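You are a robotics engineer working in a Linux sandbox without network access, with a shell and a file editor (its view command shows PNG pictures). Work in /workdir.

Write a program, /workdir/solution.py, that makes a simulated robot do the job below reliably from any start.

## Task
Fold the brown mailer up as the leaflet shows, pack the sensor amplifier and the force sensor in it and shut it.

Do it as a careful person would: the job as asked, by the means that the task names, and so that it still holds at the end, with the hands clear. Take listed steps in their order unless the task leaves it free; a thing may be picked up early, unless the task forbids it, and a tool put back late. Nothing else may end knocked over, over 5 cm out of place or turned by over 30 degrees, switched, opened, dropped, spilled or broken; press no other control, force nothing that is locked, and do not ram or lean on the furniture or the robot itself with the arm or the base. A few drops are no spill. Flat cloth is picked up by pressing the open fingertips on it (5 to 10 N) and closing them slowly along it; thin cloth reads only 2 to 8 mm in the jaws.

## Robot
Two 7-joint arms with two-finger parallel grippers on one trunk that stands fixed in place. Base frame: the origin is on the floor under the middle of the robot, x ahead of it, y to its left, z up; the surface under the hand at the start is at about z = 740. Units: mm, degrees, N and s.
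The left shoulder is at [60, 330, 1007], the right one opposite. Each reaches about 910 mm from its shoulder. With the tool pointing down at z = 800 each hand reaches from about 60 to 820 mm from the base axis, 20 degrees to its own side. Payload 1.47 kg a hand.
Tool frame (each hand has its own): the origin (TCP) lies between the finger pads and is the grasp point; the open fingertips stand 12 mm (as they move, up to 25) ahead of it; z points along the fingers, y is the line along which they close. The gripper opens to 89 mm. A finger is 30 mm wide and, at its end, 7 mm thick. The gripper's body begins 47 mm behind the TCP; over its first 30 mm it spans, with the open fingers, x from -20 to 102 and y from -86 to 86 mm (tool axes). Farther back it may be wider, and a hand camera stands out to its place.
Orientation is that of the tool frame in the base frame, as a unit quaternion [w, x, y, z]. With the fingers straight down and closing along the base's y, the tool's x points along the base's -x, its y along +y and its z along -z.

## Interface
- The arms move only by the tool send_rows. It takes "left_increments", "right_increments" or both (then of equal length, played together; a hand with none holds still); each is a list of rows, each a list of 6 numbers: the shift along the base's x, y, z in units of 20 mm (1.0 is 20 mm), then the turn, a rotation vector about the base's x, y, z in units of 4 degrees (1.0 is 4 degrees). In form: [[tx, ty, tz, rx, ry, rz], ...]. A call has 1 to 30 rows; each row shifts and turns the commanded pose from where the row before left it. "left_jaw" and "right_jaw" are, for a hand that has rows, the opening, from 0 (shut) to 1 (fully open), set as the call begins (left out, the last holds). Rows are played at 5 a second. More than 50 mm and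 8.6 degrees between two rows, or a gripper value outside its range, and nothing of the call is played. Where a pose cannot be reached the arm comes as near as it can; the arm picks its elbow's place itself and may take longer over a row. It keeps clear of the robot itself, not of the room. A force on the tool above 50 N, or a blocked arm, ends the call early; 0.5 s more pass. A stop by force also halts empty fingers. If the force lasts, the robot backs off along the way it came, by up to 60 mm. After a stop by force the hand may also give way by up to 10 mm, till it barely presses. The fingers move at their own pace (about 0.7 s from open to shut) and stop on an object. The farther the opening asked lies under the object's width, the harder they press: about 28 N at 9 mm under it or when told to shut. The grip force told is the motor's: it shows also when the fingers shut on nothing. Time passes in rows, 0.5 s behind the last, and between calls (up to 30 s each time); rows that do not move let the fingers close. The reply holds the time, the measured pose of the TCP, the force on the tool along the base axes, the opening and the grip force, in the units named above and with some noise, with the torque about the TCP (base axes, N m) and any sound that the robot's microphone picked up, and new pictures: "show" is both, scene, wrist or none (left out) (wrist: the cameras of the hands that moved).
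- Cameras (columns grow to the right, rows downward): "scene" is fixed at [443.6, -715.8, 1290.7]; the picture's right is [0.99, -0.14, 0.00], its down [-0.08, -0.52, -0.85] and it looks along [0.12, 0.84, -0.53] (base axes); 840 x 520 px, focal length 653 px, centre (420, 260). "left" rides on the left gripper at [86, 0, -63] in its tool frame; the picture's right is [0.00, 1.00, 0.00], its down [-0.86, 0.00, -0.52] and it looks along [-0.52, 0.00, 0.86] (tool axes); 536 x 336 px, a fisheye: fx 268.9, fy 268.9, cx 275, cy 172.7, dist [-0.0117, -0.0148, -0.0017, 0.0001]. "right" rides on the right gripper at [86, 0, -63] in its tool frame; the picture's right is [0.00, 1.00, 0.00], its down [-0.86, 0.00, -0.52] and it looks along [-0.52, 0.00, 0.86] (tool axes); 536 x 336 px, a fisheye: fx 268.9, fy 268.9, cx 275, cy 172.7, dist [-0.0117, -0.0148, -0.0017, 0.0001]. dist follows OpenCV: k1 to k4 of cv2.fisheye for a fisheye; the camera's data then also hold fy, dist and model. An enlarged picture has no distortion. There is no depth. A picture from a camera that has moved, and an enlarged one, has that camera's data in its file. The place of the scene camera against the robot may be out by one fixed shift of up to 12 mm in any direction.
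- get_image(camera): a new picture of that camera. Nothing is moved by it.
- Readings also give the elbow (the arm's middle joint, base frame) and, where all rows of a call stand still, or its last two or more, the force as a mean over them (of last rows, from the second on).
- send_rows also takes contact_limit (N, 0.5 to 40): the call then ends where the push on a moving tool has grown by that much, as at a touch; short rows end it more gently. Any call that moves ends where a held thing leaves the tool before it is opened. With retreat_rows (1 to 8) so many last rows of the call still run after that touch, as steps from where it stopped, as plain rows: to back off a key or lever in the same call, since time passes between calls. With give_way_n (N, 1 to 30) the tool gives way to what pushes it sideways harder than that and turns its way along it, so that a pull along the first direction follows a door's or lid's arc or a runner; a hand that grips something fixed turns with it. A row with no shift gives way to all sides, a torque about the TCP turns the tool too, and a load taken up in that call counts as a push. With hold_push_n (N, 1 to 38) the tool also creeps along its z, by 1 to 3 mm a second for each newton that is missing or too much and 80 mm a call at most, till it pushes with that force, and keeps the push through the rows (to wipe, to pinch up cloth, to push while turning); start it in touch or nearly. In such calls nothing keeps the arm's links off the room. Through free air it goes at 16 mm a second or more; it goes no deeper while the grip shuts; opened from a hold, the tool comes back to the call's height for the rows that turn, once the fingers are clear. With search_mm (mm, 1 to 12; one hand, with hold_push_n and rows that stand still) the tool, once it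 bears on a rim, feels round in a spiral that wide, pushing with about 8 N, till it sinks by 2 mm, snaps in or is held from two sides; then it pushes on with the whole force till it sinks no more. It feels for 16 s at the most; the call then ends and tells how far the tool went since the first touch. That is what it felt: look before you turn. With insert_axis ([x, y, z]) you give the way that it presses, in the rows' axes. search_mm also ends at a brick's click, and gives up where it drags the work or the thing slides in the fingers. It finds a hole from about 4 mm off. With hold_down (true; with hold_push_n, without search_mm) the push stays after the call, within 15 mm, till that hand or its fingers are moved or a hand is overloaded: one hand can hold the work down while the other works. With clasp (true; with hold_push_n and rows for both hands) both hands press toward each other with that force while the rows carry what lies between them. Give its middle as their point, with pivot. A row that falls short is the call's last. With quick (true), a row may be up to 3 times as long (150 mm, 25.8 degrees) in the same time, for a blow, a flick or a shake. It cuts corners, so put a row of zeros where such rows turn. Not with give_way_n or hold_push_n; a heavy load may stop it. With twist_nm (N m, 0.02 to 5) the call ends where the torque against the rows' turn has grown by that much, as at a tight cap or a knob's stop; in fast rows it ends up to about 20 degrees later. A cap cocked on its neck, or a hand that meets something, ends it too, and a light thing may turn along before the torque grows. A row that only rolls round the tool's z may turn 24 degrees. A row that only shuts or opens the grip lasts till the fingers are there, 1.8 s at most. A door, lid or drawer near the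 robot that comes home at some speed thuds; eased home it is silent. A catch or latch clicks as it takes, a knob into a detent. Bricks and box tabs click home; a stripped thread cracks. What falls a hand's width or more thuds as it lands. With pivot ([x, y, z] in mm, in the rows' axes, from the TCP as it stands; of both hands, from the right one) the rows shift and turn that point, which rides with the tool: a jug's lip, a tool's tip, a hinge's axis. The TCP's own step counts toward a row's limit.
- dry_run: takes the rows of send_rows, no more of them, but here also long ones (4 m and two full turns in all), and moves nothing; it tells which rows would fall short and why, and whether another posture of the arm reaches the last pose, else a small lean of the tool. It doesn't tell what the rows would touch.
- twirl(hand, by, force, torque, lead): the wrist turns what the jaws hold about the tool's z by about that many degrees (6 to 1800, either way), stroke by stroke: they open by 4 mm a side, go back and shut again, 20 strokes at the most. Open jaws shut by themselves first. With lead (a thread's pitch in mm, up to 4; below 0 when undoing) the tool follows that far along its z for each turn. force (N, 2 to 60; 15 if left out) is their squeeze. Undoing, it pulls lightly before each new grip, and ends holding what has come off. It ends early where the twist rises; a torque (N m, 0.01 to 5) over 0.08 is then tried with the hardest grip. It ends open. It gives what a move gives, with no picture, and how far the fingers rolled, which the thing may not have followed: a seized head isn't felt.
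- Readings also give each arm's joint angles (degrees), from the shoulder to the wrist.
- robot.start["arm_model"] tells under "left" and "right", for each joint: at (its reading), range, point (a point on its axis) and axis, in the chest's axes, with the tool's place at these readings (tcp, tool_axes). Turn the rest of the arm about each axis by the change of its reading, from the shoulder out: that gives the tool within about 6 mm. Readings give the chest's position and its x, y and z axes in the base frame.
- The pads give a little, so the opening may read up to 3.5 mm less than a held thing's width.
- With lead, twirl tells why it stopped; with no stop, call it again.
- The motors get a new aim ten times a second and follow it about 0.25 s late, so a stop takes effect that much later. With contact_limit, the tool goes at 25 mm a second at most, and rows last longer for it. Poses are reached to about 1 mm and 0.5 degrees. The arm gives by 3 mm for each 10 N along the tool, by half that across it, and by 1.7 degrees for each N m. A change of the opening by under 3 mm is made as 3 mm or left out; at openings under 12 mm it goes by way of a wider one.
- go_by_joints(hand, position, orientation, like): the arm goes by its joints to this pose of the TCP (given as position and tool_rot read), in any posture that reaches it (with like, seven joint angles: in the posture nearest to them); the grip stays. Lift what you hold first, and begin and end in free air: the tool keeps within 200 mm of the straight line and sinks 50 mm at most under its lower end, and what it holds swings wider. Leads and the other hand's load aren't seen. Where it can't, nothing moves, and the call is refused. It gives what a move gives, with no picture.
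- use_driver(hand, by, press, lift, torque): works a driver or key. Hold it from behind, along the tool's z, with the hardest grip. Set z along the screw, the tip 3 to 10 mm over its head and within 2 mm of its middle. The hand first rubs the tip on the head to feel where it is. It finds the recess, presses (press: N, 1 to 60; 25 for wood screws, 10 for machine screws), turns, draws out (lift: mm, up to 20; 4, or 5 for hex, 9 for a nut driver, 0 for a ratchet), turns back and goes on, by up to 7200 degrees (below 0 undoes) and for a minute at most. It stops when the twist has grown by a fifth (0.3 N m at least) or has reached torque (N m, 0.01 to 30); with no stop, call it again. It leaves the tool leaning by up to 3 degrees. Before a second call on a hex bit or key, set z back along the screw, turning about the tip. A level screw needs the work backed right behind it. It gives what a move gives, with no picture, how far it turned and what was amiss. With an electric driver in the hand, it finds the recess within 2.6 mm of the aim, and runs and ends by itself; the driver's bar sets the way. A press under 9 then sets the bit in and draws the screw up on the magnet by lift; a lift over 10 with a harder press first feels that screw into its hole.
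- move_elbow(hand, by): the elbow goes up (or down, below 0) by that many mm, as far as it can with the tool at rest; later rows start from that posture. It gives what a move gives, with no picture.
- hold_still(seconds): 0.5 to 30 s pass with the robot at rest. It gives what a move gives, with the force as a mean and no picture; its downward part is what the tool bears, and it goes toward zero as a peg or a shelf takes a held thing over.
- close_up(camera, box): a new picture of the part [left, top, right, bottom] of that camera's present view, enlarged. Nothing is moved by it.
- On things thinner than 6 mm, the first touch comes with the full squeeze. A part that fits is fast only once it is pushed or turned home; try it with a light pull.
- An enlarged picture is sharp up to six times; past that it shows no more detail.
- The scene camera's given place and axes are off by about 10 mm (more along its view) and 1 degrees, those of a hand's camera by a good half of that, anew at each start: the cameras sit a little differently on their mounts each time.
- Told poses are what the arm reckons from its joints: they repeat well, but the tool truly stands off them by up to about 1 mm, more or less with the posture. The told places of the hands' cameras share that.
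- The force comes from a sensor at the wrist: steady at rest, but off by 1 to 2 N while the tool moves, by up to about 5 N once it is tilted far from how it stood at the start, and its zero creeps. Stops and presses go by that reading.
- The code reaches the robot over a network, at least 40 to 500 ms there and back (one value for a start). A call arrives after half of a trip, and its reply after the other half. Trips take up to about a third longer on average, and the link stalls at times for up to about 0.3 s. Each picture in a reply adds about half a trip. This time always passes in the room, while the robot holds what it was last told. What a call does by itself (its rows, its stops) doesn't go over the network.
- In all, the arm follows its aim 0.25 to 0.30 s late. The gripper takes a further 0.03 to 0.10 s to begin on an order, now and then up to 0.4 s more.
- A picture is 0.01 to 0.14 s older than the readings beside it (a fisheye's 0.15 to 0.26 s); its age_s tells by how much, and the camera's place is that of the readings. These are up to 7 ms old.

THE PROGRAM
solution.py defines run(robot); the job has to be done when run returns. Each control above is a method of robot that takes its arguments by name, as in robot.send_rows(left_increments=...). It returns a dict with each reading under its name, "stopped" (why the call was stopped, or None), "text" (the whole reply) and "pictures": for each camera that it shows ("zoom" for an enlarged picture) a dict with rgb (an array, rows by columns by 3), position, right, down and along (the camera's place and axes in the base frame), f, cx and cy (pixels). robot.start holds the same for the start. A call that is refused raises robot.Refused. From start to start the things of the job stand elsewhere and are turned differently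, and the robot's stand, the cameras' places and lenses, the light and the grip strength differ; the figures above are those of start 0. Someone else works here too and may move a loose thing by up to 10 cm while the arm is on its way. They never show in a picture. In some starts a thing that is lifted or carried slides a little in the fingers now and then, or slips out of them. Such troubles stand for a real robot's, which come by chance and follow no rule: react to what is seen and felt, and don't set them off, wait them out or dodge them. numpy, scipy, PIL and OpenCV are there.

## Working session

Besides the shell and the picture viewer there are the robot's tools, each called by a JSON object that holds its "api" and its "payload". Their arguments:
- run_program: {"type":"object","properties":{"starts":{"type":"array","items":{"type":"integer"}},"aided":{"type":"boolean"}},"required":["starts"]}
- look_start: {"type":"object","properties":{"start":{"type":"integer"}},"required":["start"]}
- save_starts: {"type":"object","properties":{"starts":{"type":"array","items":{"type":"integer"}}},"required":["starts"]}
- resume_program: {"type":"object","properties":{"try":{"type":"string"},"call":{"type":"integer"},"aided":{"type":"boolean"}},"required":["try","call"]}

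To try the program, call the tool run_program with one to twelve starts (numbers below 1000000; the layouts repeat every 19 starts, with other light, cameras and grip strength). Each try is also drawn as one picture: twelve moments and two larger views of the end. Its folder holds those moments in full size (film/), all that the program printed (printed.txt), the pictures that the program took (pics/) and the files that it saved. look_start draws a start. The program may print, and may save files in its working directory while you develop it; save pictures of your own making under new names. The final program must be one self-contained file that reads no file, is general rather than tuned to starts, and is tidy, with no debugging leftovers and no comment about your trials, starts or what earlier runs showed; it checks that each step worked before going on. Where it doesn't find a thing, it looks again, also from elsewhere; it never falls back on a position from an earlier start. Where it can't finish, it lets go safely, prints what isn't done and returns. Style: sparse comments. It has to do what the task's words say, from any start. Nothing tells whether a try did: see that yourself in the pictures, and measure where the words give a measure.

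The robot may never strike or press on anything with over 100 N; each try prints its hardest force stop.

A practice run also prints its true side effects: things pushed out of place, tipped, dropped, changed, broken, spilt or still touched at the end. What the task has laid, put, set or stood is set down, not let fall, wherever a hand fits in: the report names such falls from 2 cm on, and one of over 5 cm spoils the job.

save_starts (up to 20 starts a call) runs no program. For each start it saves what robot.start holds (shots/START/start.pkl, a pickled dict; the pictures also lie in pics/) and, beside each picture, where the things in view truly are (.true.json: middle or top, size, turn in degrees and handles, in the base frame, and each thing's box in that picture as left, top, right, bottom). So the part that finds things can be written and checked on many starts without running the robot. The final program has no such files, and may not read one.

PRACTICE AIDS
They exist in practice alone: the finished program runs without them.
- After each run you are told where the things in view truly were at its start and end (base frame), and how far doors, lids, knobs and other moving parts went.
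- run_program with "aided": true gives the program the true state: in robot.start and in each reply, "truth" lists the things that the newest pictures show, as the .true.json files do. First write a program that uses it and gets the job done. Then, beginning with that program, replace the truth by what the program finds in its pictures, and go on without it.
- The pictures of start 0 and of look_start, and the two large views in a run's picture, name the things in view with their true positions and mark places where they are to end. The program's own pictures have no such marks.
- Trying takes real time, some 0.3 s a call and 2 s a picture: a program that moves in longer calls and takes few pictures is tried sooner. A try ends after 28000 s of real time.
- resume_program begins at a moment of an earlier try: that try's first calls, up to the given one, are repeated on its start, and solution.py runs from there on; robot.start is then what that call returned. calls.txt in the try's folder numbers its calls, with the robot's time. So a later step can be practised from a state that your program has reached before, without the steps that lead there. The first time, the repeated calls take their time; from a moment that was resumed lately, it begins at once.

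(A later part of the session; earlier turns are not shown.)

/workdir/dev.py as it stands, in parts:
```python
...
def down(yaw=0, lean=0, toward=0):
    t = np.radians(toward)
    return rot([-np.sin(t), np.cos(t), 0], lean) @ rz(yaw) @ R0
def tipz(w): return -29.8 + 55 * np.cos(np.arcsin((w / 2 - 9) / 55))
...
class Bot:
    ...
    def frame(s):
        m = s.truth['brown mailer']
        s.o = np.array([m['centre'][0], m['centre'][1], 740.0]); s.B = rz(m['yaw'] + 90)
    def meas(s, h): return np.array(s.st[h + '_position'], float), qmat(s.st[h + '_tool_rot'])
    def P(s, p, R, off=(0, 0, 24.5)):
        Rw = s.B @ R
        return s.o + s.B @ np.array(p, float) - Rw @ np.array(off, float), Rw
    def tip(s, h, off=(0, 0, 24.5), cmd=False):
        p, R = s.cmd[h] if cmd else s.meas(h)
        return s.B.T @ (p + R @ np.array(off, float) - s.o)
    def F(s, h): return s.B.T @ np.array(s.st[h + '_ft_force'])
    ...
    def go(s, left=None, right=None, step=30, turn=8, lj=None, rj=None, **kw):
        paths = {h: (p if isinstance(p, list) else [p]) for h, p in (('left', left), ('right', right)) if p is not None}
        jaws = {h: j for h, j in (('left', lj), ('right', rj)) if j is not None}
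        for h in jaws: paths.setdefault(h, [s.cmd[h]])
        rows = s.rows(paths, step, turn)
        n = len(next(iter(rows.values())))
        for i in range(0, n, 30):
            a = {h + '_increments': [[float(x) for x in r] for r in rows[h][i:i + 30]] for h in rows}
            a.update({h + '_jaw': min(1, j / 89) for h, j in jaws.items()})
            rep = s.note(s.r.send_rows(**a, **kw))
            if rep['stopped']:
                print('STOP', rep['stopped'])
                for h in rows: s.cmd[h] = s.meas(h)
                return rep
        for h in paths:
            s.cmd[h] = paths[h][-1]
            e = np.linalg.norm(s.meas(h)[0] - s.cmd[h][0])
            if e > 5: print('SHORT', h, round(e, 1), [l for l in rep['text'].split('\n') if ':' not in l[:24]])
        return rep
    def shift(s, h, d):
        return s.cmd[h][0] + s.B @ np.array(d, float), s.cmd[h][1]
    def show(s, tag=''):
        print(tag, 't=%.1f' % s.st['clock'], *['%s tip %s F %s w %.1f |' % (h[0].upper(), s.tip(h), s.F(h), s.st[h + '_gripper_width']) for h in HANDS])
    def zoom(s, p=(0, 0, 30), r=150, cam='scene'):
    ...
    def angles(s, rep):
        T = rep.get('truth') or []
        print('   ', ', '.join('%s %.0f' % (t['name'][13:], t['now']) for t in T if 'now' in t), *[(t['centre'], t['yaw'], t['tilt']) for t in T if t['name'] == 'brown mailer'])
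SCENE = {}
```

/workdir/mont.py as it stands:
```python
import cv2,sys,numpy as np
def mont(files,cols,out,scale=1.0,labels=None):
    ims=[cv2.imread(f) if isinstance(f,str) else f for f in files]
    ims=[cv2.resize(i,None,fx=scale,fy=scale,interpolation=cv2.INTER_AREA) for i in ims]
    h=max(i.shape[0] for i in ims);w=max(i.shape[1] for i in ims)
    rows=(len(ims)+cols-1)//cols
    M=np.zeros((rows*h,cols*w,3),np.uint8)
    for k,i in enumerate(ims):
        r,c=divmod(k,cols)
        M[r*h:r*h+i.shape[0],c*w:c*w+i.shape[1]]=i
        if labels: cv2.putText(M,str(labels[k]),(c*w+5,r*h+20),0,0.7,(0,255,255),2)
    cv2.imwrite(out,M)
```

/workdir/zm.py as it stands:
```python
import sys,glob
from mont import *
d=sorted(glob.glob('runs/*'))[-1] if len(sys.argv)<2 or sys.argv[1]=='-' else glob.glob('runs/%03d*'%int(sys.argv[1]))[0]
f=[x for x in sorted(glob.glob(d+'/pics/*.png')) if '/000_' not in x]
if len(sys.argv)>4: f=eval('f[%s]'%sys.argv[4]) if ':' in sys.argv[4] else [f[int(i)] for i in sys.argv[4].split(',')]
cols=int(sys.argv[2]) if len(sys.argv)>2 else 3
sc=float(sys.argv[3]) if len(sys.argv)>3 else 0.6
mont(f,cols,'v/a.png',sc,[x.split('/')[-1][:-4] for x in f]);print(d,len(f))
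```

View /workdir/v/a.png

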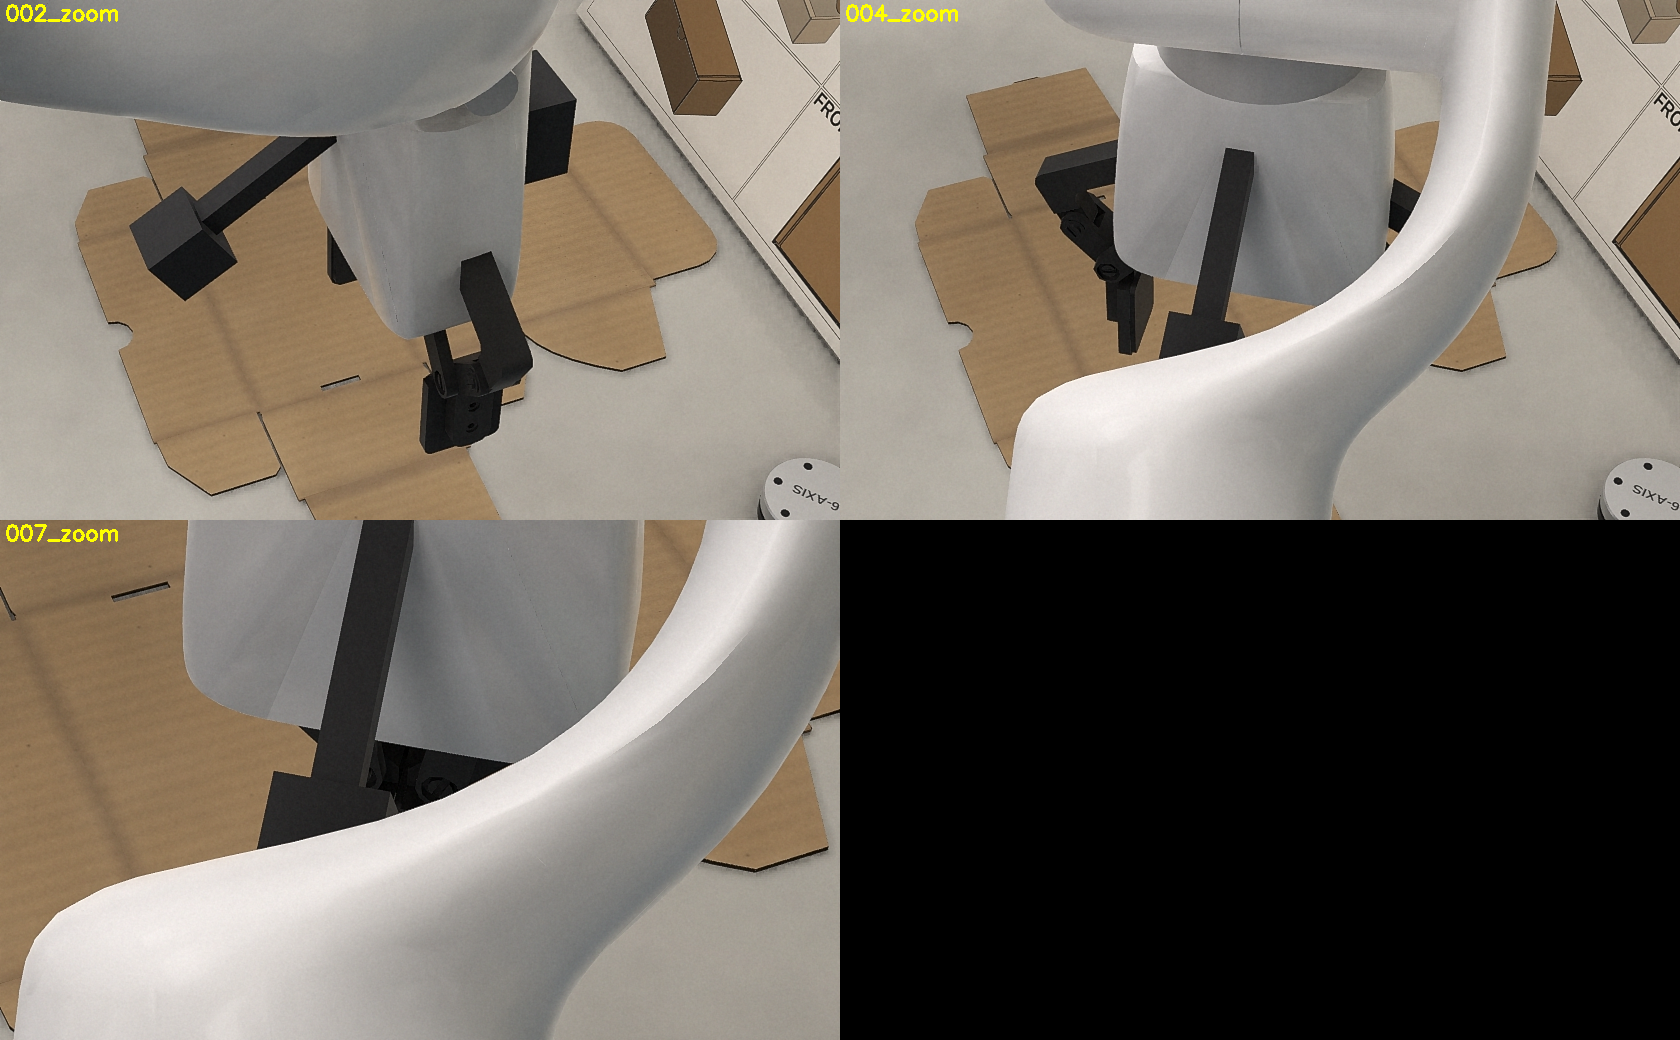

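```bash
cd /workdir; python3 - <<'E'
s=open('dev.py').read()
s=s.replace("""            if e > 5: print('SHORT', h, round(e, 1), [l for l in rep['text'].split('\\n') if ':' not in l[:24]])
""","""            a = Rot.from_matrix(s.meas(h)[1] @ s.cmd[h][1].T).magnitude() * 57.3
            if (e > 4 or a > 3) and 'hold_push_n' not in kw:
                print('SHORT', h, round(e, 1), round(a, 1), rep['text'].split('chest axes')[1].split('\\n')[1:])
            if e > 4 or a > 3 or 'hold_push_n' in kw: s.cmd[h] = s.meas(h)
""")
s=s.replace("print('STOP', rep['stopped'])","print('STOP', rep['stopped'][:90])")
open('dev.py','w').write(s)
E
cat > e2.py <<'E'
def run(robot):
    b=Bot(robot); b.frame()
    b.go(left=[b.P((20,50,150),down(90)),b.P((20,50,100),down(180,15,90))],right=b.P((-112,-40,100),down(0)),lj=0,rj=0)
    b.go(left=b.P((20,50,8),down(180,15,90)),right=b.P((-112,-40,8),down(0)))
    b.go(left=b.shift('left',(0,0,-10)),step=1,contact_limit=2)
    b.go(left=b.shift('left',(0,0,-2.5)));b.show()
    b.go(right=b.shift('right',(0,0,-15)),step=1,contact_limit=1.5);b.show()
    b.go(right=b.P((-125,-40,0.3),down(0)));b.show()
    b.zoom((-80,0,20),120)
    b.go(right=b.shift('right',(15,0,0)),step=1,contact_limit=2);b.show()
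    b.go(right=b.shift('right',(0.8,0,0)));b.show()
    u=b.tip('right')[0]; L=57.3
    for a in (3,6,10,15,25):
        b.go(right=b.P((u+L*(1-np.cos(np.radians(a)))+.3,-40,0.3+L*np.sin(np.radians(a))-a*.2),down(0)),step=1.5);b.show(a)
        b.zoom((-80,0,20),120)
E
cat > rp.sh <<'E'
cat dev.py $1 > solution.py
E
sh rp.sh e2.py
```

```text
(no output)
```

{"api": "run_program", "payload": {"starts": [1], "aided": true}}

```text
start 1: the program ran to its end; ended at 24 s after 19 calls; force stops 0; side effects: mailer is still touched; picture: runs/004_start1/film.png
truly, at the start (base frame, mm): brown mailer middle [486.0, -100.0, 741.0], turned -88.0 degrees; sensor amplifier middle [630.0, 66.0, 748.0], turned -7.0 degrees; brown mailer inside top [490.0, -100.0, 742.0], turned -88.0 degrees; force sensor middle [676.0, -336.0, 749.0], turned 129.0 degrees; brown mailer left inner wall middle [481.0, 71.0, 741.0], turned to -0.0 degrees (shut 90.0, open 0.0); brown mailer left wall top middle [482.0, 41.0, 741.0], turned to -0.0 degrees (shut 90.0, open 0.0); brown mailer left outer wall middle [483.0, 10.0, 741.0], turned to -0.0 degrees (shut 90.0, open 0.0); brown mailer left front ear middle [410.0, -4.0, 741.0], turned to -0.0 degrees (shut 90.0, open 0.0); red bridge middle [478.0, 280.0, 745.0], turned -75.0 degrees; brown mailer right front ear middle [416.0, -201.0, 741.0], turned to -0.0 degrees (shut 90.0, open 0.0); end cap middle [573.0, 250.0, 747.0], turned -90.0 degrees; brown mailer left back ear middle [556.0, 0.0, 741.0], turned to 0.0 degrees (shut 90.0, open 0.0); brown mailer right inner wall middle [491.0, -272.0, 741.0], turned to -0.0 degrees (shut 90.0, open 0.0); brown mailer right wall top middle [490.0, -242.0, 741.0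], turned to -0.0 degrees (shut 90.0, open 0.0); brown mailer right outer wall middle [489.0, -210.0, 741.0], turned to -0.0 degrees (shut 90.0, open 0.0); end cap middle [573.0, 305.0, 747.0], turned -90.0 degrees
truly, at the end (base frame, mm): brown mailer middle [488.0, -101.0, 741.0], turned -88.0 degrees; sensor amplifier middle [630.0, 66.0, 748.0], turned -7.0 degrees; brown mailer inside top [492.0, -101.0, 742.0], turned -88.0 degrees; force sensor middle [676.0, -336.0, 749.0], turned 129.0 degrees; brown mailer left outer wall middle [484.0, 9.0, 741.0], turned to 0.0 degrees (shut 90.0, open 0.0); brown mailer front wall middle [413.0, -103.0, 741.0], turned to -0.0 degrees (shut 90.0, open 0.0); brown mailer left back ear middle [558.0, 0.0, 741.0], turned to 0.0 degrees (shut 90.0, open 0.0); brown mailer back wall middle [563.0, -98.0, 741.0], turned to 0.0 degrees (shut 90.0, open 0.0); brown mailer right front ear middle [418.0, -202.0, 741.0], turned to 0.0 degrees (shut 90.0, open 0.0); brown mailer left wall top middle [483.0, 40.0, 741.0], turned to -0.0 degrees (shut 90.0, open 0.0); brown mailer left front ear middle [411.0, -5.0, 741.0], turned to 0.0 degrees (shut 90.0, open 0.0); brown mailer left inner wall middle [482.0, 71.0, 741.0], turned to -0.0 degrees (shut 90.0, open 0.0); brown mailer left lid wing middle [634.0, -2.0, 741.0], turned to 0.0 degrees (shut 90.0, open 0.0); brown mailer right outer wall middle [492.0, -211.0, 741.0], turned to 0.0 degrees (shut 90.0, open 0.0); brown mailer lid middle [637.0, -95.0, 741.0], turned to 0.0 degrees (shut 90.0, open 0.0); brown mailer right wall top middle [493.0, -242.0, 741.0], turned to -0.0 degrees (shut 90.0, open 0.0)
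truly, parts that move: brown mailer left inner wall turns from 90 (shut) to 0 (open) degrees: -0 at the start, -0 to -0 on the way, -0 at the end; brown mailer left wall top turns from 90 (shut) to 0 (open) degrees: -0 at the start, -0 to -0 on the way, -0 at the end; brown mailer left outer wall turns from 90 (shut) to 0 (open) degrees: -0 at the start, -0 to -0 on the way, 0 at the end; brown mailer left front ear turns from 90 (shut) to 0 (open) degrees: -0 at the start, -0 to -0 on the way, 0 at the end; brown mailer right front ear turns from 90 (shut) to 0 (open) degrees: -0 at the start, -0 to -0 on the way, 0 at the end; brown mailer left back ear turns from 90 (shut) to 0 (open) degrees: 0 at the start, 0 to 0 on the way, 0 at the end; brown mailer right inner wall turns from 90 (shut) to 0 (open) degrees: -0 at the start, -0 to -0 on the way, -0 at the end; brown mailer right wall top turns from 90 (shut) to 0 (open) degrees: -0 at the start, -0 to -0 on the way, -0 at the end
.   -40.7    1.8] F [-0.3 -0.3  1. ] w 0.0 |
 t=13.0 L tip [20.3 49.3  2.6] F [ 0.4 -0.5  0.6] w 0.0 | R tip [-125.1  -39.1   -0.1] F [-0.1 -0.1  0.8] w 0.0 |
    left outer wall 0, front wall 0, left back ear 0, right front ear 0, back wall 0, left wall top -0, left front ear 0, left inner wall -0, left lid wing 0, lid 0, right outer wall 0, right wall top -0 ([486.0, -101.0, 741.0], -89.0, 0)
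STOP stopped in row 9 (right hand): the force on the tool changed by as much as was asked; the 
 t=15.5 L tip [20.4 49.4  2.6] F [ 0.2 -0.2  0.4] w 0.0 | R tip [-117.8  -39.6    0.1] F [-0.3 -0.3  0.3] w 0.0 |
 t=16.3 L tip [20.4 49.4  2.7] F [-0.  -0.3  0.2] w 0.0 | R tip [-118.   -39.6    0.1] F [-0.2 -0.1  0.3] w 0.0 |
3 t=17.4 L tip [20.5 49.3  2.7] F [ 0.3 -0.4  0.3] w 0.0 | R tip [-118.3  -40.6    2.7] F [-0.3 -0.2  0.2] w 0.0 |
    left outer wall 0, front wall -0, left back ear 0, right front ear 0, back wall 0, left wall top -0, left front ear 0, left inner wall -0, left lid wing 0, right outer wall 0, lid 0, right wall top -0 ([488.0, -101.0, 741.0], -88.0, 0)
6 t=18.6 L tip [20.5 49.3  2.7] F [ 0.2 -0.1  0.3] w 0.0 | R tip [-118.5  -40.3    5.1] F [-0.4 -0.1 -0.1] w 0.0 |
    left outer wall 0, front wall -0, left back ear 0, right front ear 0, back wall 0, left wall top -0, left front ear 0, left inner wall -0, left lid wing 0, right outer wall 0, lid 0, right wall top -0 ([488.0, -101.0, 741.0], -88.0, 0)
10 t=20.0 L tip [20.5 49.3  2.7] F [ 0.3 -0.   0.4] w 0.0 | R tip [-117.8  -39.9    8. ] F [-0.  -0.1  0.2] w 0.0 |
    left outer wall 0, front wall -0, left back ear 0, right front ear 0, back wall 0, left wall top -0, left front ear 0, left inner wall -0, left lid wing 0, right outer wall 0, lid 0, right wall top -0 ([488.0, -101.0, 741.0], -88.0, 0)
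15 t=21.3 L tip [20.5 49.4  2.7] F [ 0.3 -0.1  0.3] w 0.0 | R tip [-116.4  -40.4   12.5] F [-0.1 -0.2  0.3] w 0.0 |
    left outer wall 0, front wall -0, left back ear 0, right front ear 0, back wall 0, left wall top -0, left front ear 0, left inner wall -0, left lid wing 0, right outer wall 0, lid 0, right wall top -0 ([488.0, -101.0, 741.0], -88.0, 0)
25 t=23.3 L tip [20.5 49.3  2.7] F [ 0.3 -0.3  0.4] w 0.0 | R tip [-112.5  -40.6   19.5] F [-0.2  0.2 -0.1] w 0.0 |
    left outer wall 0, front wall -0, left back ear 0, back wall 0, right front ear 0, left wall top -0, left front ear 0, left inner wall -0, left lid wing 0, right outer wall 0, lid 0, right wall top -0 ([488.0, -101.0, 741.0], -88.0, 0)
```

```bash
cd /workdir; cat > e2.py <<'E'
def run(robot):
    b=Bot(robot); b.frame()
    b.go(left=[b.P((20,50,150),down(90)),b.P((20,50,100),down(180,15,90))],right=b.P((-125,-40,100),down(0)),lj=0,rj=0)
    b.go(left=b.P((20,50,8),down(180,15,90)),right=b.P((-125,-40,8),down(0)))
    b.go(left=[b.cmd['left']]*3,hold_push_n=15,hold_down=True);b.show()
    b.go(right=b.P((-125,-40,0.3),down(0)),step=2);b.show()
    b.go(right=b.P((-119.5,-40,0.3),down(0)),step=2);b.show()
    for i in range(8):
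        b.go(right=b.shift('right',(0.6,0,0)));b.show()
        if b.F('right')[0]<-3: break
    u=b.tip('right',cmd=True)[0]; L=57.3
    for a in (3,6,10,15,25):
        b.go(right=b.P((u+L*(1-np.cos(np.radians(a)))+.3,-40,0.3+L*np.sin(np.radians(a))-a*.2),down(0)),step=1.5);b.show(a)
    b.zoom((-80,0,20),120)
E
sh rp.sh e2.py
```

```text
(no output)
```

{"api": "run_program", "payload": {"starts": [1], "aided": true}}

```text
start 1: the program ran to its end; ended at 24 s after 19 calls; force stops 0; side effects: mailer is still touched; picture: runs/005_start1/film.png
truly, at the start (base frame, mm): brown mailer middle [486.0, -100.0, 741.0], turned -88.0 degrees; sensor amplifier middle [630.0, 66.0, 748.0], turned -7.0 degrees; brown mailer inside top [490.0, -100.0, 742.0], turned -88.0 degrees; force sensor middle [676.0, -336.0, 749.0], turned 129.0 degrees; brown mailer left inner wall middle [481.0, 71.0, 741.0], turned to -0.0 degrees (shut 90.0, open 0.0); brown mailer left wall top middle [482.0, 41.0, 741.0], turned to -0.0 degrees (shut 90.0, open 0.0); brown mailer left outer wall middle [483.0, 10.0, 741.0], turned to -0.0 degrees (shut 90.0, open 0.0); brown mailer left front ear middle [410.0, -4.0, 741.0], turned to -0.0 degrees (shut 90.0, open 0.0); red bridge middle [478.0, 280.0, 745.0], turned -75.0 degrees; brown mailer right front ear middle [416.0, -201.0, 741.0], turned to -0.0 degrees (shut 90.0, open 0.0); end cap middle [573.0, 250.0, 747.0], turned -90.0 degrees; brown mailer left back ear middle [556.0, 0.0, 741.0], turned to 0.0 degrees (shut 90.0, open 0.0); brown mailer right inner wall middle [491.0, -272.0, 741.0], turned to -0.0 degrees (shut 90.0, open 0.0); brown mailer right wall top middle [490.0, -242.0, 741.0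], turned to -0.0 degrees (shut 90.0, open 0.0); brown mailer right outer wall middle [489.0, -210.0, 741.0], turned to -0.0 degrees (shut 90.0, open 0.0); end cap middle [573.0, 305.0, 747.0], turned -90.0 degrees
truly, at the end (base frame, mm): brown mailer middle [490.0, -104.0, 741.0], turned -88.0 degrees; sensor amplifier middle [630.0, 66.0, 748.0], turned -7.0 degrees; brown mailer inside top [494.0, -104.0, 742.0], turned -88.0 degrees; force sensor middle [676.0, -336.0, 749.0], turned 129.0 degrees; brown mailer left outer wall middle [486.0, 6.0, 741.0], turned to 0.0 degrees (shut 90.0, open 0.0); brown mailer front wall middle [415.0, -107.0, 741.0], turned to 0.4 degrees (shut 90.0, open 0.0); brown mailer left back ear middle [559.0, -3.0, 741.0], turned to 0.0 degrees (shut 90.0, open 0.0); brown mailer back wall middle [565.0, -101.0, 741.0], turned to 0.0 degrees (shut 90.0, open 0.0); brown mailer right front ear middle [420.0, -205.0, 741.0], turned to -0.0 degrees (shut 90.0, open 0.0); brown mailer left wall top middle [485.0, 37.0, 741.0], turned to -0.0 degrees (shut 90.0, open 0.0); brown mailer left front ear middle [413.0, -8.0, 741.0], turned to 0.0 degrees (shut 90.0, open 0.0); brown mailer left inner wall middle [484.0, 68.0, 741.0], turned to -0.0 degrees (shut 90.0, open 0.0); brown mailer left lid wing middle [636.0, -5.0, 741.0], turned to 0.0 degrees (shut 90.0, open 0.0); brown mailer right outer wall middle [494.0, -214.0, 741.0], turned to 0.0 degrees (shut 90.0, open 0.0); brown mailer lid middle [639.0, -98.0, 741.0], turned to -0.0 degrees (shut 90.0, open 0.0); brown mailer right wall top middle [495.0, -245.0, 741.0], turned to -0.0 degrees (shut 90.0, open 0.0)
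truly, parts that move: brown mailer left inner wall turns from 90 (shut) to 0 (open) degrees: -0 at the start, -0 to -0 on the way, -0 at the end; brown mailer left wall top turns from 90 (shut) to 0 (open) degrees: -0 at the start, -0 to -0 on the way, -0 at the end; brown mailer left outer wall turns from 90 (shut) to 0 (open) degrees: -0 at the start, -0 to -0 on the way, 0 at the end; brown mailer left front ear turns from 90 (shut) to 0 (open) degrees: -0 at the start, -0 to -0 on the way, 0 at the end; brown mailer right front ear turns from 90 (shut) to 0 (open) degrees: -0 at the start, -0 to -0 on the way, -0 at the end; brown mailer left back ear turns from 90 (shut) to 0 (open) degrees: 0 at the start, 0 to 0 on the way, 0 at the end; brown mailer right inner wall turns from 90 (shut) to 0 (open) degrees: -0 at the start, -0 to -0 on the way, -0 at the end; brown mailer right wall top turns from 90 (shut) to 0 (open) degrees: -0 at the start, -0 to -0 on the way, -0 at the end
 t=8.1 L tip [21.8 45.7  1.7] F [-2.5  3.4 12.1] w 0.0 | R tip [-125.9  -39.5    7.8] F [-0.2 -0.1  0.3] w 0.0 |
 t=9.5 L tip [22.2 45.1  1.6] F [-3.2  4.4 14.6] w 0.0 | R tip [-125.9  -39.7    0.1] F [-0.4 -0.2  0.6] w 0.0 |
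 t=10.7 L tip [22.5 45.   1.8] F [-3.   4.3 14.4] w 0.0 | R tip [-120.4  -39.5    0.3] F [-0.2  0.   0.2] w 0.0 |
 t=11.6 L tip [22.5 45.   1.8] F [-3.2  4.7 14.9] w 0.0 | R tip [-120.2  -39.4    0.4] F [-0.3  0.   0.3] w 0.0 |
 t=12.4 L tip [22.5 44.9  1.8] F [-2.8  4.  14.3] w 0.0 | R tip [-119.7  -39.7    0.6] F [-0.5 -0.1  0.3] w 0.0 |
 t=13.2 L tip [22.6 44.9  1.8] F [-2.8  3.8 14.3] w 0.0 | R tip [-118.7  -39.     0.7] F [0.  0.  0.3] w 0.0 |
 t=14.1 L tip [22.6 44.9  1.8] F [-2.8  4.  14.2] w 0.0 | R tip [-118.6  -39.1    0.8] F [-0.1  0.   0.3] w 0.0 |
 t=14.9 L tip [22.6 44.8  1.8] F [-2.7  3.8 14.2] w 0.0 | R tip [-117.8  -39.3    0.6] F [-0.  -0.4  0.2] w 0.0 |
 t=15.7 L tip [22.6 44.8  1.8] F [-2.8  4.  14.2] w 0.0 | R tip [-117.2  -39.6    0. ] F [-0.4 -0.1  0.2] w 0.0 |
 t=16.6 L tip [22.7 44.8  1.8] F [-2.5  3.7 14. ] w 0.0 | R tip [-116.7  -40.     0.1] F [-1.2 -0.4  0.4] w 0.0 |
 t=17.4 L tip [22.7 44.7  1.8] F [-2.2  3.7 13.8] w 0.0 | R tip [-116.4  -40.    -0.1] F [-3.3 -1.   1.7] w 0.0 |
3 t=18.4 L tip [23.  44.6  1.8] F [-1.9  3.1 13.6] w 0.0 | R tip [-116.   -40.     1.9] F [-2.5 -1.3  0. ] w 0.0 |
6 t=19.4 L tip [23.1 44.4  1.7] F [-1.3  3.  13.4] w 0.0 | R tip [-115.5  -40.     5.1] F [-2.7 -1.2 -0.8] w 0.0 |
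10 t=20.6 L tip [23.3 44.4  1.6] F [-3.1  5.  16.1] w 0.0 | R tip [-113.9  -39.4    8.9] F [ 0.1 -0.2  0.5] w 0.0 |
15 t=21.9 L tip [23.3 44.3  1.7] F [-0.5  1.6 12.6] w 0.0 | R tip [-113.9  -39.9   12.3] F [-0.1  0.1  0.2] w 0.0 |
25 t=23.7 L tip [23.4 44.2  1.6] F [-1.5  3.8 15. ] w 0.0 | R tip [-109.4  -39.8   19.9] F [-0.1 -0.2  0.2] w 0.0 |
    left outer wall 0, front wall 0, left back ear 0, back wall 0, right front ear -0, left wall top -0, left front ear 0, left inner wall -0, left lid wing 0, right outer wall 0, lid -0, right wall top -0 ([490.0, -104.0, 741.0], -88.0, 0)
```

```bash
cd /workdir; cat > e2.py <<'E'
def run(robot):
    b=Bot(robot); b.frame()
    b.go(left=[b.P((20,50,150),down(90)),b.P((20,50,100),down(180,15,90))],right=b.P((-125,-40,100),down(0)),lj=0,rj=0)
    b.go(left=b.P((20,50,5),down(180,15,90)),right=b.P((-125,-40,8),down(0)))
    b.go(left=[b.cmd['left']]*6,hold_push_n=20,hold_down=True,insert_axis=[0,0,-1]);b.show()
    b.go(right=b.P((-123,-40,0.0),down(0)),step=2);b.show()
    ax=[float(x) for x in b.B[:,0]]
    b.go(right=[b.cmd['right']]*5,hold_push_n=7,insert_axis=ax);b.show()
    for i in range(4):
        b.go(right=b.shift('right',(0,0,6)),step=1,hold_push_n=7,insert_axis=ax);b.show()
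        b.zoom((-80,0,20),120)
E
sh rp.sh e2.py
```

```text
(no output)
```

{"api": "run_program", "payload": {"starts": [1], "aided": true}}

```text
start 1: the program ran to its end; ended at 20 s after 13 calls; force stops 0; side effects: mailer is still touched; picture: runs/006_start1/film.png
truly, at the start (base frame, mm): brown mailer middle [486.0, -100.0, 741.0], turned -88.0 degrees; sensor amplifier middle [630.0, 66.0, 748.0], turned -7.0 degrees; brown mailer inside top [490.0, -100.0, 742.0], turned -88.0 degrees; force sensor middle [676.0, -336.0, 749.0], turned 129.0 degrees; brown mailer left inner wall middle [481.0, 71.0, 741.0], turned to -0.0 degrees (shut 90.0, open 0.0); brown mailer left wall top middle [482.0, 41.0, 741.0], turned to -0.0 degrees (shut 90.0, open 0.0); brown mailer left outer wall middle [483.0, 10.0, 741.0], turned to -0.0 degrees (shut 90.0, open 0.0); brown mailer left front ear middle [410.0, -4.0, 741.0], turned to -0.0 degrees (shut 90.0, open 0.0); red bridge middle [478.0, 280.0, 745.0], turned -75.0 degrees; brown mailer right front ear middle [416.0, -201.0, 741.0], turned to -0.0 degrees (shut 90.0, open 0.0); end cap middle [573.0, 250.0, 747.0], turned -90.0 degrees; brown mailer left back ear middle [556.0, 0.0, 741.0], turned to 0.0 degrees (shut 90.0, open 0.0); brown mailer right inner wall middle [491.0, -272.0, 741.0], turned to -0.0 degrees (shut 90.0, open 0.0); brown mailer right wall top middle [490.0, -242.0, 741.0], turned to -0.0 degrees (shut 90.0, open 0.0); brown mailer right outer wall middle [489.0, -210.0, 741.0], turned to -0.0 degrees (shut 90.0, open 0.0); end cap middle [573.0, 305.0, 747.0], turned -90.0 degrees
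truly, at the end (base frame, mm): brown mailer middle [493.0, -103.0, 741.0], turned -86.0 degrees; sensor amplifier middle [630.0, 66.0, 748.0], turned -7.0 degrees; brown mailer inside top [497.0, -102.0, 742.0], turned -86.0 degrees; force sensor middle [676.0, -336.0, 749.0], turned 129.0 degrees; brown mailer front wall middle [419.0, -107.0, 741.0], turned to 0.0 degrees (shut 90.0, open 0.0); brown mailer left outer wall middle [486.0, 7.0, 741.0], turned to 0.0 degrees (shut 90.0, open 0.0); brown mailer left back ear middle [560.0, 0.0, 741.0], turned to 0.1 degrees (shut 90.0, open 0.0); brown mailer right front ear middle [427.0, -205.0, 741.0], turned to 0.0 degrees (shut 90.0, open 0.0); brown mailer back wall middle [568.0, -98.0, 741.0], turned to 0.0 degrees (shut 90.0, open 0.0); brown mailer left wall top middle [484.0, 38.0, 741.0], turned to -0.0 degrees (shut 90.0, open 0.0); brown mailer left front ear middle [414.0, -9.0, 741.0], turned to 0.0 degrees (shut 90.0, open 0.0); brown mailer left inner wall middle [483.0, 69.0, 741.0], turned to -0.0 degrees (shut 90.0, open 0.0); brown mailer right outer wall middle [501.0, -212.0, 741.0], turned to 0.1 degrees (shut 90.0, open 0.0); brown mailer left lid wing middle [636.0, 1.0, 741.0], turned to 0.0 degrees (shut 90.0, open 0.0); brown mailer lid middle [642.0, -93.0, 741.0], turned to -0.0 degrees (shut 90.0, open 0.0); brown mailer right wall top middle [503.0, -244.0, 741.0], turned to -0.0 degrees (shut 90.0, open 0.0)
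truly, parts that move: brown mailer left inner wall turns from 90 (shut) to 0 (open) degrees: -0 at the start, -0 to -0 on the way, -0 at the end; brown mailer left wall top turns from 90 (shut) to 0 (open) degrees: -0 at the start, -0 to -0 on the way, -0 at the end; brown mailer left outer wall turns from 90 (shut) to 0 (open) degrees: -0 at the start, -0 to -0 on the way, 0 at the end; brown mailer left front ear turns from 90 (shut) to 0 (open) degrees: -0 at the start, -0 to -0 on the way, 0 at the end; brown mailer right front ear turns from 90 (shut) to 0 (open) degrees: -0 at the start, -0 to -0 on the way, 0 at the end; brown mailer left back ear turns from 90 (shut) to 0 (open) degrees: 0 at the start, 0 to 0.1 on the way, 0.1 at the end; brown mailer right inner wall turns from 90 (shut) to 0 (open) degrees: -0 at the start, -0 to -0 on the way, -0 at the end; brown mailer right wall top turns from 90 (shut) to 0 (open) degrees: -0 at the start, -0 to -0 on the way, -0 at the end
 t=8.7 L tip [22.1 47.9  1.4] F [-6.5  4.2 20.8] w 0.0 | R tip [-126.   -39.5    7.9] F [-0.2 -0.1  0.2] w 0.0 |
 t=10.3 L tip [22.2 47.8  1.4] F [-4.5  2.9 18.5] w 0.0 | R tip [-123.7  -39.1    0. ] F [-0.1 -0.1  0.2] w 0.0 |
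 t=11.9 L tip [23.6 47.6  1.5] F [-3.2  2.7 19.1] w 0.0 | R tip [-115.3  -40.4   -0.1] F [-6.  -2.5  4.3] w 0.0 |
 t=13.8 L tip [24.8 47.4  1.5] F [-2.2  2.9 20.1] w 0.0 | R tip [-112.9  -41.2    3.8] F [-5.3 -2.6 -0.2] w 0.0 |
    left outer wall 0, front wall 4, left back ear 0, right front ear 0, back wall 0, left wall top -0, left front ear 0, left inner wall -0, left lid wing 0, right outer wall 0, lid -0, right wall top -0 ([491.0, -102.0, 741.0], -87.0, 0)
 t=15.8 L tip [25.7 47.4  1.3] F [-0.5  1.8 19.3] w 0.0 | R tip [-110.   -41.3   10.4] F [-4.5 -2.3 -0.5] w 0.0 |
    left outer wall 0, front wall 9, left back ear 0, back wall 0, right front ear 0, left wall top -0, left front ear 0, left inner wall -0, left lid wing 0, lid -0, right outer wall 0, right wall top -0 ([493.0, -102.0, 741.0], -87.0, 0)
 t=17.8 L tip [25.9 47.3  1.3] F [-0.4  1.8 19.2] w 0.0 | R tip [-100.1  -39.4   18.5] F [-0.1 -0.3  0. ] w 0.0 |
    left outer wall 0, front wall 0, left back ear 0, back wall 0, right front ear 0, left wall top -0, left front ear 0, left inner wall -0, left lid wing 0, right outer wall 0, lid -0, right wall top -0 ([493.0, -102.0, 741.0], -86.0, 0)
 t=19.8 L tip [25.9 47.3  1.3] F [-0.2  1.7 19.2] w 0.0 | R tip [-83.2 -39.1  23.8] F [-0.2 -0.1  0.1] w 0.0 |
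    front wall 0, left outer wall 0, left back ear 0, right front ear 0, back wall 0, left wall top -0, left front ear 0, left inner wall -0, right outer wall 0, left lid wing 0, lid -0, right wall top -0 ([493.0, -103.0, 741.0], -86.0, 0)
```

```bash
cd /workdir; cat > e2.py <<'E'
def run(robot):
    b=Bot(robot); b.frame()
    b.go(left=[b.P((20,20,150),down(90)),b.P((20,20,100),down(180,15,45))],right=b.P((-125,-10,100),down(0)),lj=0,rj=0)
    b.go(left=b.P((20,20,5),down(180,15,45)),right=b.P((-125,-10,8),down(0)))
    b.go(left=[b.cmd['left']]*6,hold_push_n=20,hold_down=True,insert_axis=[0,0,-1]);b.show()
    b.go(right=b.P((-123,-10,0.0),down(0)),step=2);b.show()
    ax=[float(x) for x in b.B[:,0]]
    b.go(right=[b.cmd['right']]*5,hold_push_n=7,insert_axis=ax);b.show()
    u=b.tip('right')[0]+16; L=57.3; v=b.tip('right')[1]
    def pose(a,lean,over=0,dz=0):
        r=np.radians(a)
        return b.P((u+L*(1-np.cos(r))+over,v,L*np.sin(r)+dz),down(0,lean,180),off=(-16,0,24.5))
    b.go(right=[pose(7,5,1.2,-.5),pose(15,12,1.7,-1),pose(24,20,2.5,-2),pose(30,28,3,-4)],turn=8.5);b.show()
    b.zoom((-80,0,20),120)
    for a in (45,60,75,90):
        r=np.radians(a)
        b.go(right=b.P((u+L-45*np.cos(r)-np.sin(r),v,45*np.sin(r)),down(0,35,180),off=(-16,0,24.5)),step=6);b.show(a)
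        b.zoom((-80,0,20),120)
        r=np.radians(8)
        b.go(right=b.P((u+L-45*np.cos(r)-3,v,20),down(0,35,180),off=(-16,0,24.5)),step=10)
        b.zoom((-80,0,20),120)
E
sh rp.sh e2.py
```

```text
(no output)
```

{"api": "run_program", "payload": {"starts": [1], "aided": true}}

```text
start 1: the program ran to its end; ended at 29 s after 23 calls; force stops 0; side effects: mailer is still touched; picture: runs/007_start1/film.png
truly, at the start (base frame, mm): brown mailer middle [486.0, -100.0, 741.0], turned -88.0 degrees; sensor amplifier middle [630.0, 66.0, 748.0], turned -7.0 degrees; brown mailer inside top [490.0, -100.0, 742.0], turned -88.0 degrees; force sensor middle [676.0, -336.0, 749.0], turned 129.0 degrees; brown mailer left inner wall middle [481.0, 71.0, 741.0], turned to -0.0 degrees (shut 90.0, open 0.0); brown mailer left wall top middle [482.0, 41.0, 741.0], turned to -0.0 degrees (shut 90.0, open 0.0); brown mailer left outer wall middle [483.0, 10.0, 741.0], turned to -0.0 degrees (shut 90.0, open 0.0); brown mailer left front ear middle [410.0, -4.0, 741.0], turned to -0.0 degrees (shut 90.0, open 0.0); red bridge middle [478.0, 280.0, 745.0], turned -75.0 degrees; brown mailer right front ear middle [416.0, -201.0, 741.0], turned to -0.0 degrees (shut 90.0, open 0.0); end cap middle [573.0, 250.0, 747.0], turned -90.0 degrees; brown mailer left back ear middle [556.0, 0.0, 741.0], turned to 0.0 degrees (shut 90.0, open 0.0); brown mailer right inner wall middle [491.0, -272.0, 741.0], turned to -0.0 degrees (shut 90.0, open 0.0); brown mailer right wall top middle [490.0, -242.0, 741.0], turned to -0.0 degrees (shut 90.0, open 0.0); brown mailer right outer wall middle [489.0, -210.0, 741.0], turned to -0.0 degrees (shut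 90.0, open 0.0); end cap middle [573.0, 305.0, 747.0], turned -90.0 degrees
truly, at the end (base frame, mm): brown mailer middle [493.0, -103.0, 741.0], turned -87.0 degrees; sensor amplifier middle [630.0, 66.0, 748.0], turned -7.0 degrees; brown mailer inside top [497.0, -103.0, 742.0], turned -87.0 degrees; force sensor middle [676.0, -336.0, 749.0], turned 129.0 degrees; brown mailer front wall middle [419.0, -107.0, 741.0], turned to 0.0 degrees (shut 90.0, open 0.0); brown mailer back wall middle [568.0, -100.0, 741.0], turned to 0.1 degrees (shut 90.0, open 0.0); brown mailer left outer wall middle [488.0, 7.0, 741.0], turned to 0.1 degrees (shut 90.0, open 0.0); brown mailer left back ear middle [562.0, -2.0, 741.0], turned to 0.1 degrees (shut 90.0, open 0.0); brown mailer right front ear middle [425.0, -205.0, 741.0], turned to 0.0 degrees (shut 90.0, open 0.0); brown mailer left front ear middle [416.0, -9.0, 741.0], turned to 0.0 degrees (shut 90.0, open 0.0); brown mailer left wall top middle [486.0, 38.0, 741.0], turned to -0.0 degrees (shut 90.0, open 0.0); brown mailer lid middle [642.0, -96.0, 741.0], turned to -0.1 degrees (shut 90.0, open 0.0); brown mailer right back ear middle [571.0, -198.0, 741.0], turned to 0.0 degrees (shut 90.0, open 0.0); brown mailer right outer wall middle [499.0, -213.0, 741.0], turned to 0.2 degrees (shut 90.0, open 0.0); brown mailer left lid wing middle [638.0, -2.0, 741.0], turned to 0.0 degrees (shut 90.0, open 0.0); brown mailer left inner wall middle [485.0, 68.0, 741.0], turned to -0.0 degrees (shut 90.0, open 0.0)
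truly, parts that move: brown mailer left inner wall turns from 90 (shut) to 0 (open) degrees: -0 at the start, -0 to -0 on the way, -0 at the end; brown mailer left wall top turns from 90 (shut) to 0 (open) degrees: -0 at the start, -0 to -0 on the way, -0 at the end; brown mailer left outer wall turns from 90 (shut) to 0 (open) degrees: -0 at the start, -0 to 0.1 on the way, 0.1 at the end; brown mailer left front ear turns from 90 (shut) to 0 (open) degrees: -0 at the start, -0 to -0 on the way, 0 at the end; brown mailer right front ear turns from 90 (shut) to 0 (open) degrees: -0 at the start, -0 to -0 on the way, 0 at the end; brown mailer left back ear turns from 90 (shut) to 0 (open) degrees: 0 at the start, 0 to 0.1 on the way, 0.1 at the end; brown mailer right inner wall turns from 90 (shut) to 0 (open) degrees: -0 at the start, -0 to -0 on the way, -0 at the end; brown mailer right wall top turns from 90 (shut) to 0 (open) degrees: -0 at the start, -0 to -0 on the way, -0 at the end
 0, left wall top -0, lid -0, right back ear 0, right outer wall 0, left lid wing 0, left inner wall -0 ([493.0, -103.0, 741.0], -87.0, 0)
45 t=15.1 L tip [26.4 17.6  3.5] F [-0.2  1.9 19.3] w 0.0 | R tip [-85.   -9.6  22.4] F [-0.3  0.1  0.1] w 0.0 |
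    front wall 0, back wall 0, left outer wall 0, left back ear 0, right front ear 0, left front ear 0, left wall top -0, lid -0, right back ear 0, right outer wall 0, left lid wing 0, left inner wall -0 ([493.0, -103.0, 741.0], -87.0, 0)
    front wall 0, back wall 0, left outer wall 0, left back ear 0, right front ear 0, left front ear 0, left wall top -0, lid -0, right back ear 0, right outer wall 0, left lid wing 0, left inner wall -0 ([493.0, -103.0, 741.0], -87.0, 0)
60 t=18.3 L tip [26.4 17.5  3.5] F [-0.6  2.1 19.7] w 0.0 | R tip [-75.5 -10.4  29.7] F [-0.5  0.3  0.3] w 0.0 |
    front wall 0, back wall 0, left outer wall 0, left back ear 0, right front ear 0, left front ear 0, left wall top -0, lid -0, right back ear 0, right outer wall 0, left lid wing 0, left inner wall -0 ([493.0, -103.0, 741.0], -87.0, 0)
    front wall 0, back wall 0, left outer wall 0, left back ear 0, right front ear 0, left front ear 0, left wall top -0, lid -0, right back ear 0, right outer wall 0, left lid wing 0, left inner wall -0 ([493.0, -103.0, 741.0], -87.0, 0)
75 t=22.3 L tip [26.4 17.5  3.5] F [-0.5  2.  19.7] w 0.0 | R tip [-64.3 -10.2  34.6] F [-0.3  0.3  0.5] w 0.0 |
    front wall 0, back wall 0, left outer wall 0, left back ear 0, right front ear 0, left front ear 0, left wall top -0, lid -0, right back ear 0, right outer wall 0, left lid wing 0, left inner wall -0 ([493.0, -103.0, 741.0], -87.0, 0)
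    front wall 0, back wall 0, left outer wall 0, left back ear 0, right front ear 0, left front ear 0, left wall top -0, lid -0, right back ear 0, right outer wall 0, left lid wing 0, left inner wall -0 ([493.0, -103.0, 741.0], -87.0, 0)
90 t=26.7 L tip [26.4 17.4  3.5] F [-0.4  1.9 19.6] w 0.0 | R tip [-52.7  -9.3  35.7] F [0.  0.2 0.3] w 0.0 |
    front wall 0, back wall 0, left outer wall 0, left back ear 0, right front ear 0, left front ear 0, left wall top -0, lid -0, right back ear 0, right outer wall 0, left lid wing 0, left inner wall -0 ([493.0, -103.0, 741.0], -87.0, 0)
    front wall 0, back wall 0, left outer wall 0, left back ear 0, right front ear 0, left front ear 0, left wall top -0, lid -0, right back ear 0, right outer wall 0, left lid wing 0, left inner wall -0 ([493.0, -103.0, 741.0], -87.0, 0)
```

```bash
cd /workdir; cut -c1-150 runs/007_start1/printed.txt | head -6; python3 zm.py - 2 1 0,1
```

```text
 t=8.7 L tip [22.1 18.5  3.6] F [-5.6  4.3 19.6] w 0.0 | R tip [-125.    -9.9    7.9] F [-0.1 -0.2  0. ] w 0.0 |
 t=10.3 L tip [22.2 18.4  3.6] F [-4.8  3.7 18.7] w 0.0 | R tip [-123.    -9.5    0. ] F [-1.1 -0.8  2.6] w 0.0 |
 t=11.9 L tip [23.8 17.8  3.5] F [-2.6  2.6 18.9] w 0.0 | R tip [-115.   -10.     0.1] F [-6.  -1.3  2.9] w 0.0 |
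 t=13.5 L tip [26.4 17.6  3.5] F [-0.4  2.2 19.8] w 0.0 | R tip [-99.7  -9.7  17.2] F [-0.3  0.   0.2] w 0.0 |
    front wall 0, back wall 0, left outer wall 0, left back ear 0, right front ear 0, left front ear 0, left wall top -0, lid -0, right back ear 0, ri
45 t=15.1 L tip [26.4 17.6  3.5] F [-0.2  1.9 19.3] w 0.0 | R tip [-85.   -9.6  22.4] F [-0.3  0.1  0.1] w 0.0 |
runs/007_start1 2
```

View /workdir/v/a.png

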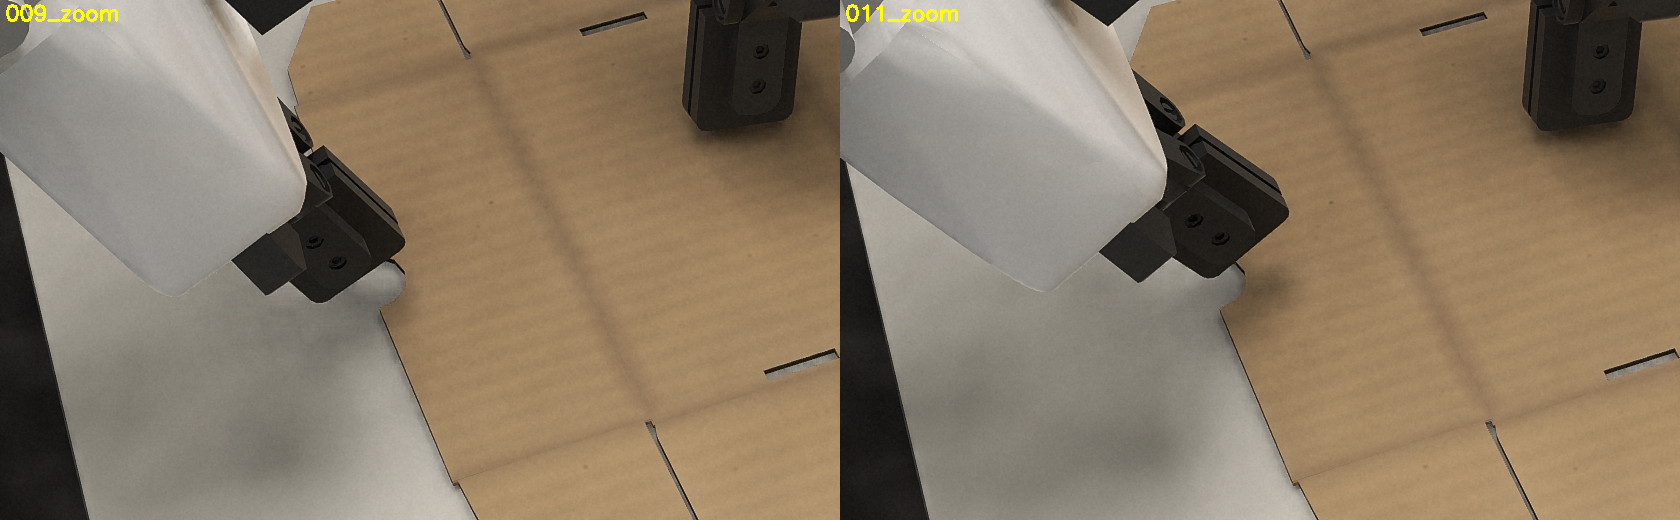

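```bash
cd /workdir; python3 - <<'E'
s=open('dev.py').read()
s=s.replace("""        print('   ', ', '.join('%s %.0f' % (t['name'][13:], t['now']) for t in T if 'now' in t),""","""        print('   ', ' '.join('%s %.0f' % (short(t['name']), t['now']) for t in T if 'now' in t and (abs(t['now']) > 0.6 or 'front wall' in t['name'])),""")
s=s.replace("SCENE = {}","""SCENE = {}
def short(n):
    return n[13:].replace('left ', 'L').replace('right ', 'R').replace(' wall', '').replace('wall ', '').replace('front ear', 'fe').replace('back ear', 'be').replace('lid wing', 'wing').replace(' flap', '')""")
open('dev.py','w').write(s)
E
cat > e2.py <<'E'
def run(robot):
    b=Bot(robot); b.frame()
    W=60; off=(0,-30,tipz(60))
    R=down(-90,3,180)
    print((R@np.array(off)))
    b.go(left=[b.P((30,40,150),down(90)),b.P((30,40,100),down(180,25,0))],right=b.P((-110,-35,100),R,off),lj=0,rj=W)
    b.go(left=b.P((25,-10,12),down(180,25,0)),right=b.P((-110,-35,8),R,off))
    b.go(left=[b.cmd['left']]*6,hold_push_n=20,hold_down=True,insert_axis=[0,0,-1]);b.show()
    b.go(right=b.P((-108,-35,0.2),R,off),step=2);b.show()
    ax=[float(x) for x in b.B[:,0]]
    b.go(right=[b.cmd['right']]*5,hold_push_n=6,insert_axis=ax);b.show()
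    u,v,z=b.tip('right',off); print(u,v,z); L=57.3
    b.zoom((-80,0,20),120)
    def pose(a,lean,over=0,dz=0):
        r=np.radians(a)
        return b.P((u+L-(L-over)*np.cos(r),v,z+(L-over)*np.sin(r)+dz),down(-90,lean,180),off)
    b.go(right=[pose(7,3,1.2),pose(16,3,1.7),pose(26,3,2.2),pose(36,3,2.7)],turn=8.5);b.show()
    b.zoom((-80,0,20),120)
    b.go(right=b.shift('right',(-25,0,0)));b.show()
    b.zoom((-80,0,20),120)
E
sh rp.sh e2.py
```

```text
(no output)
```

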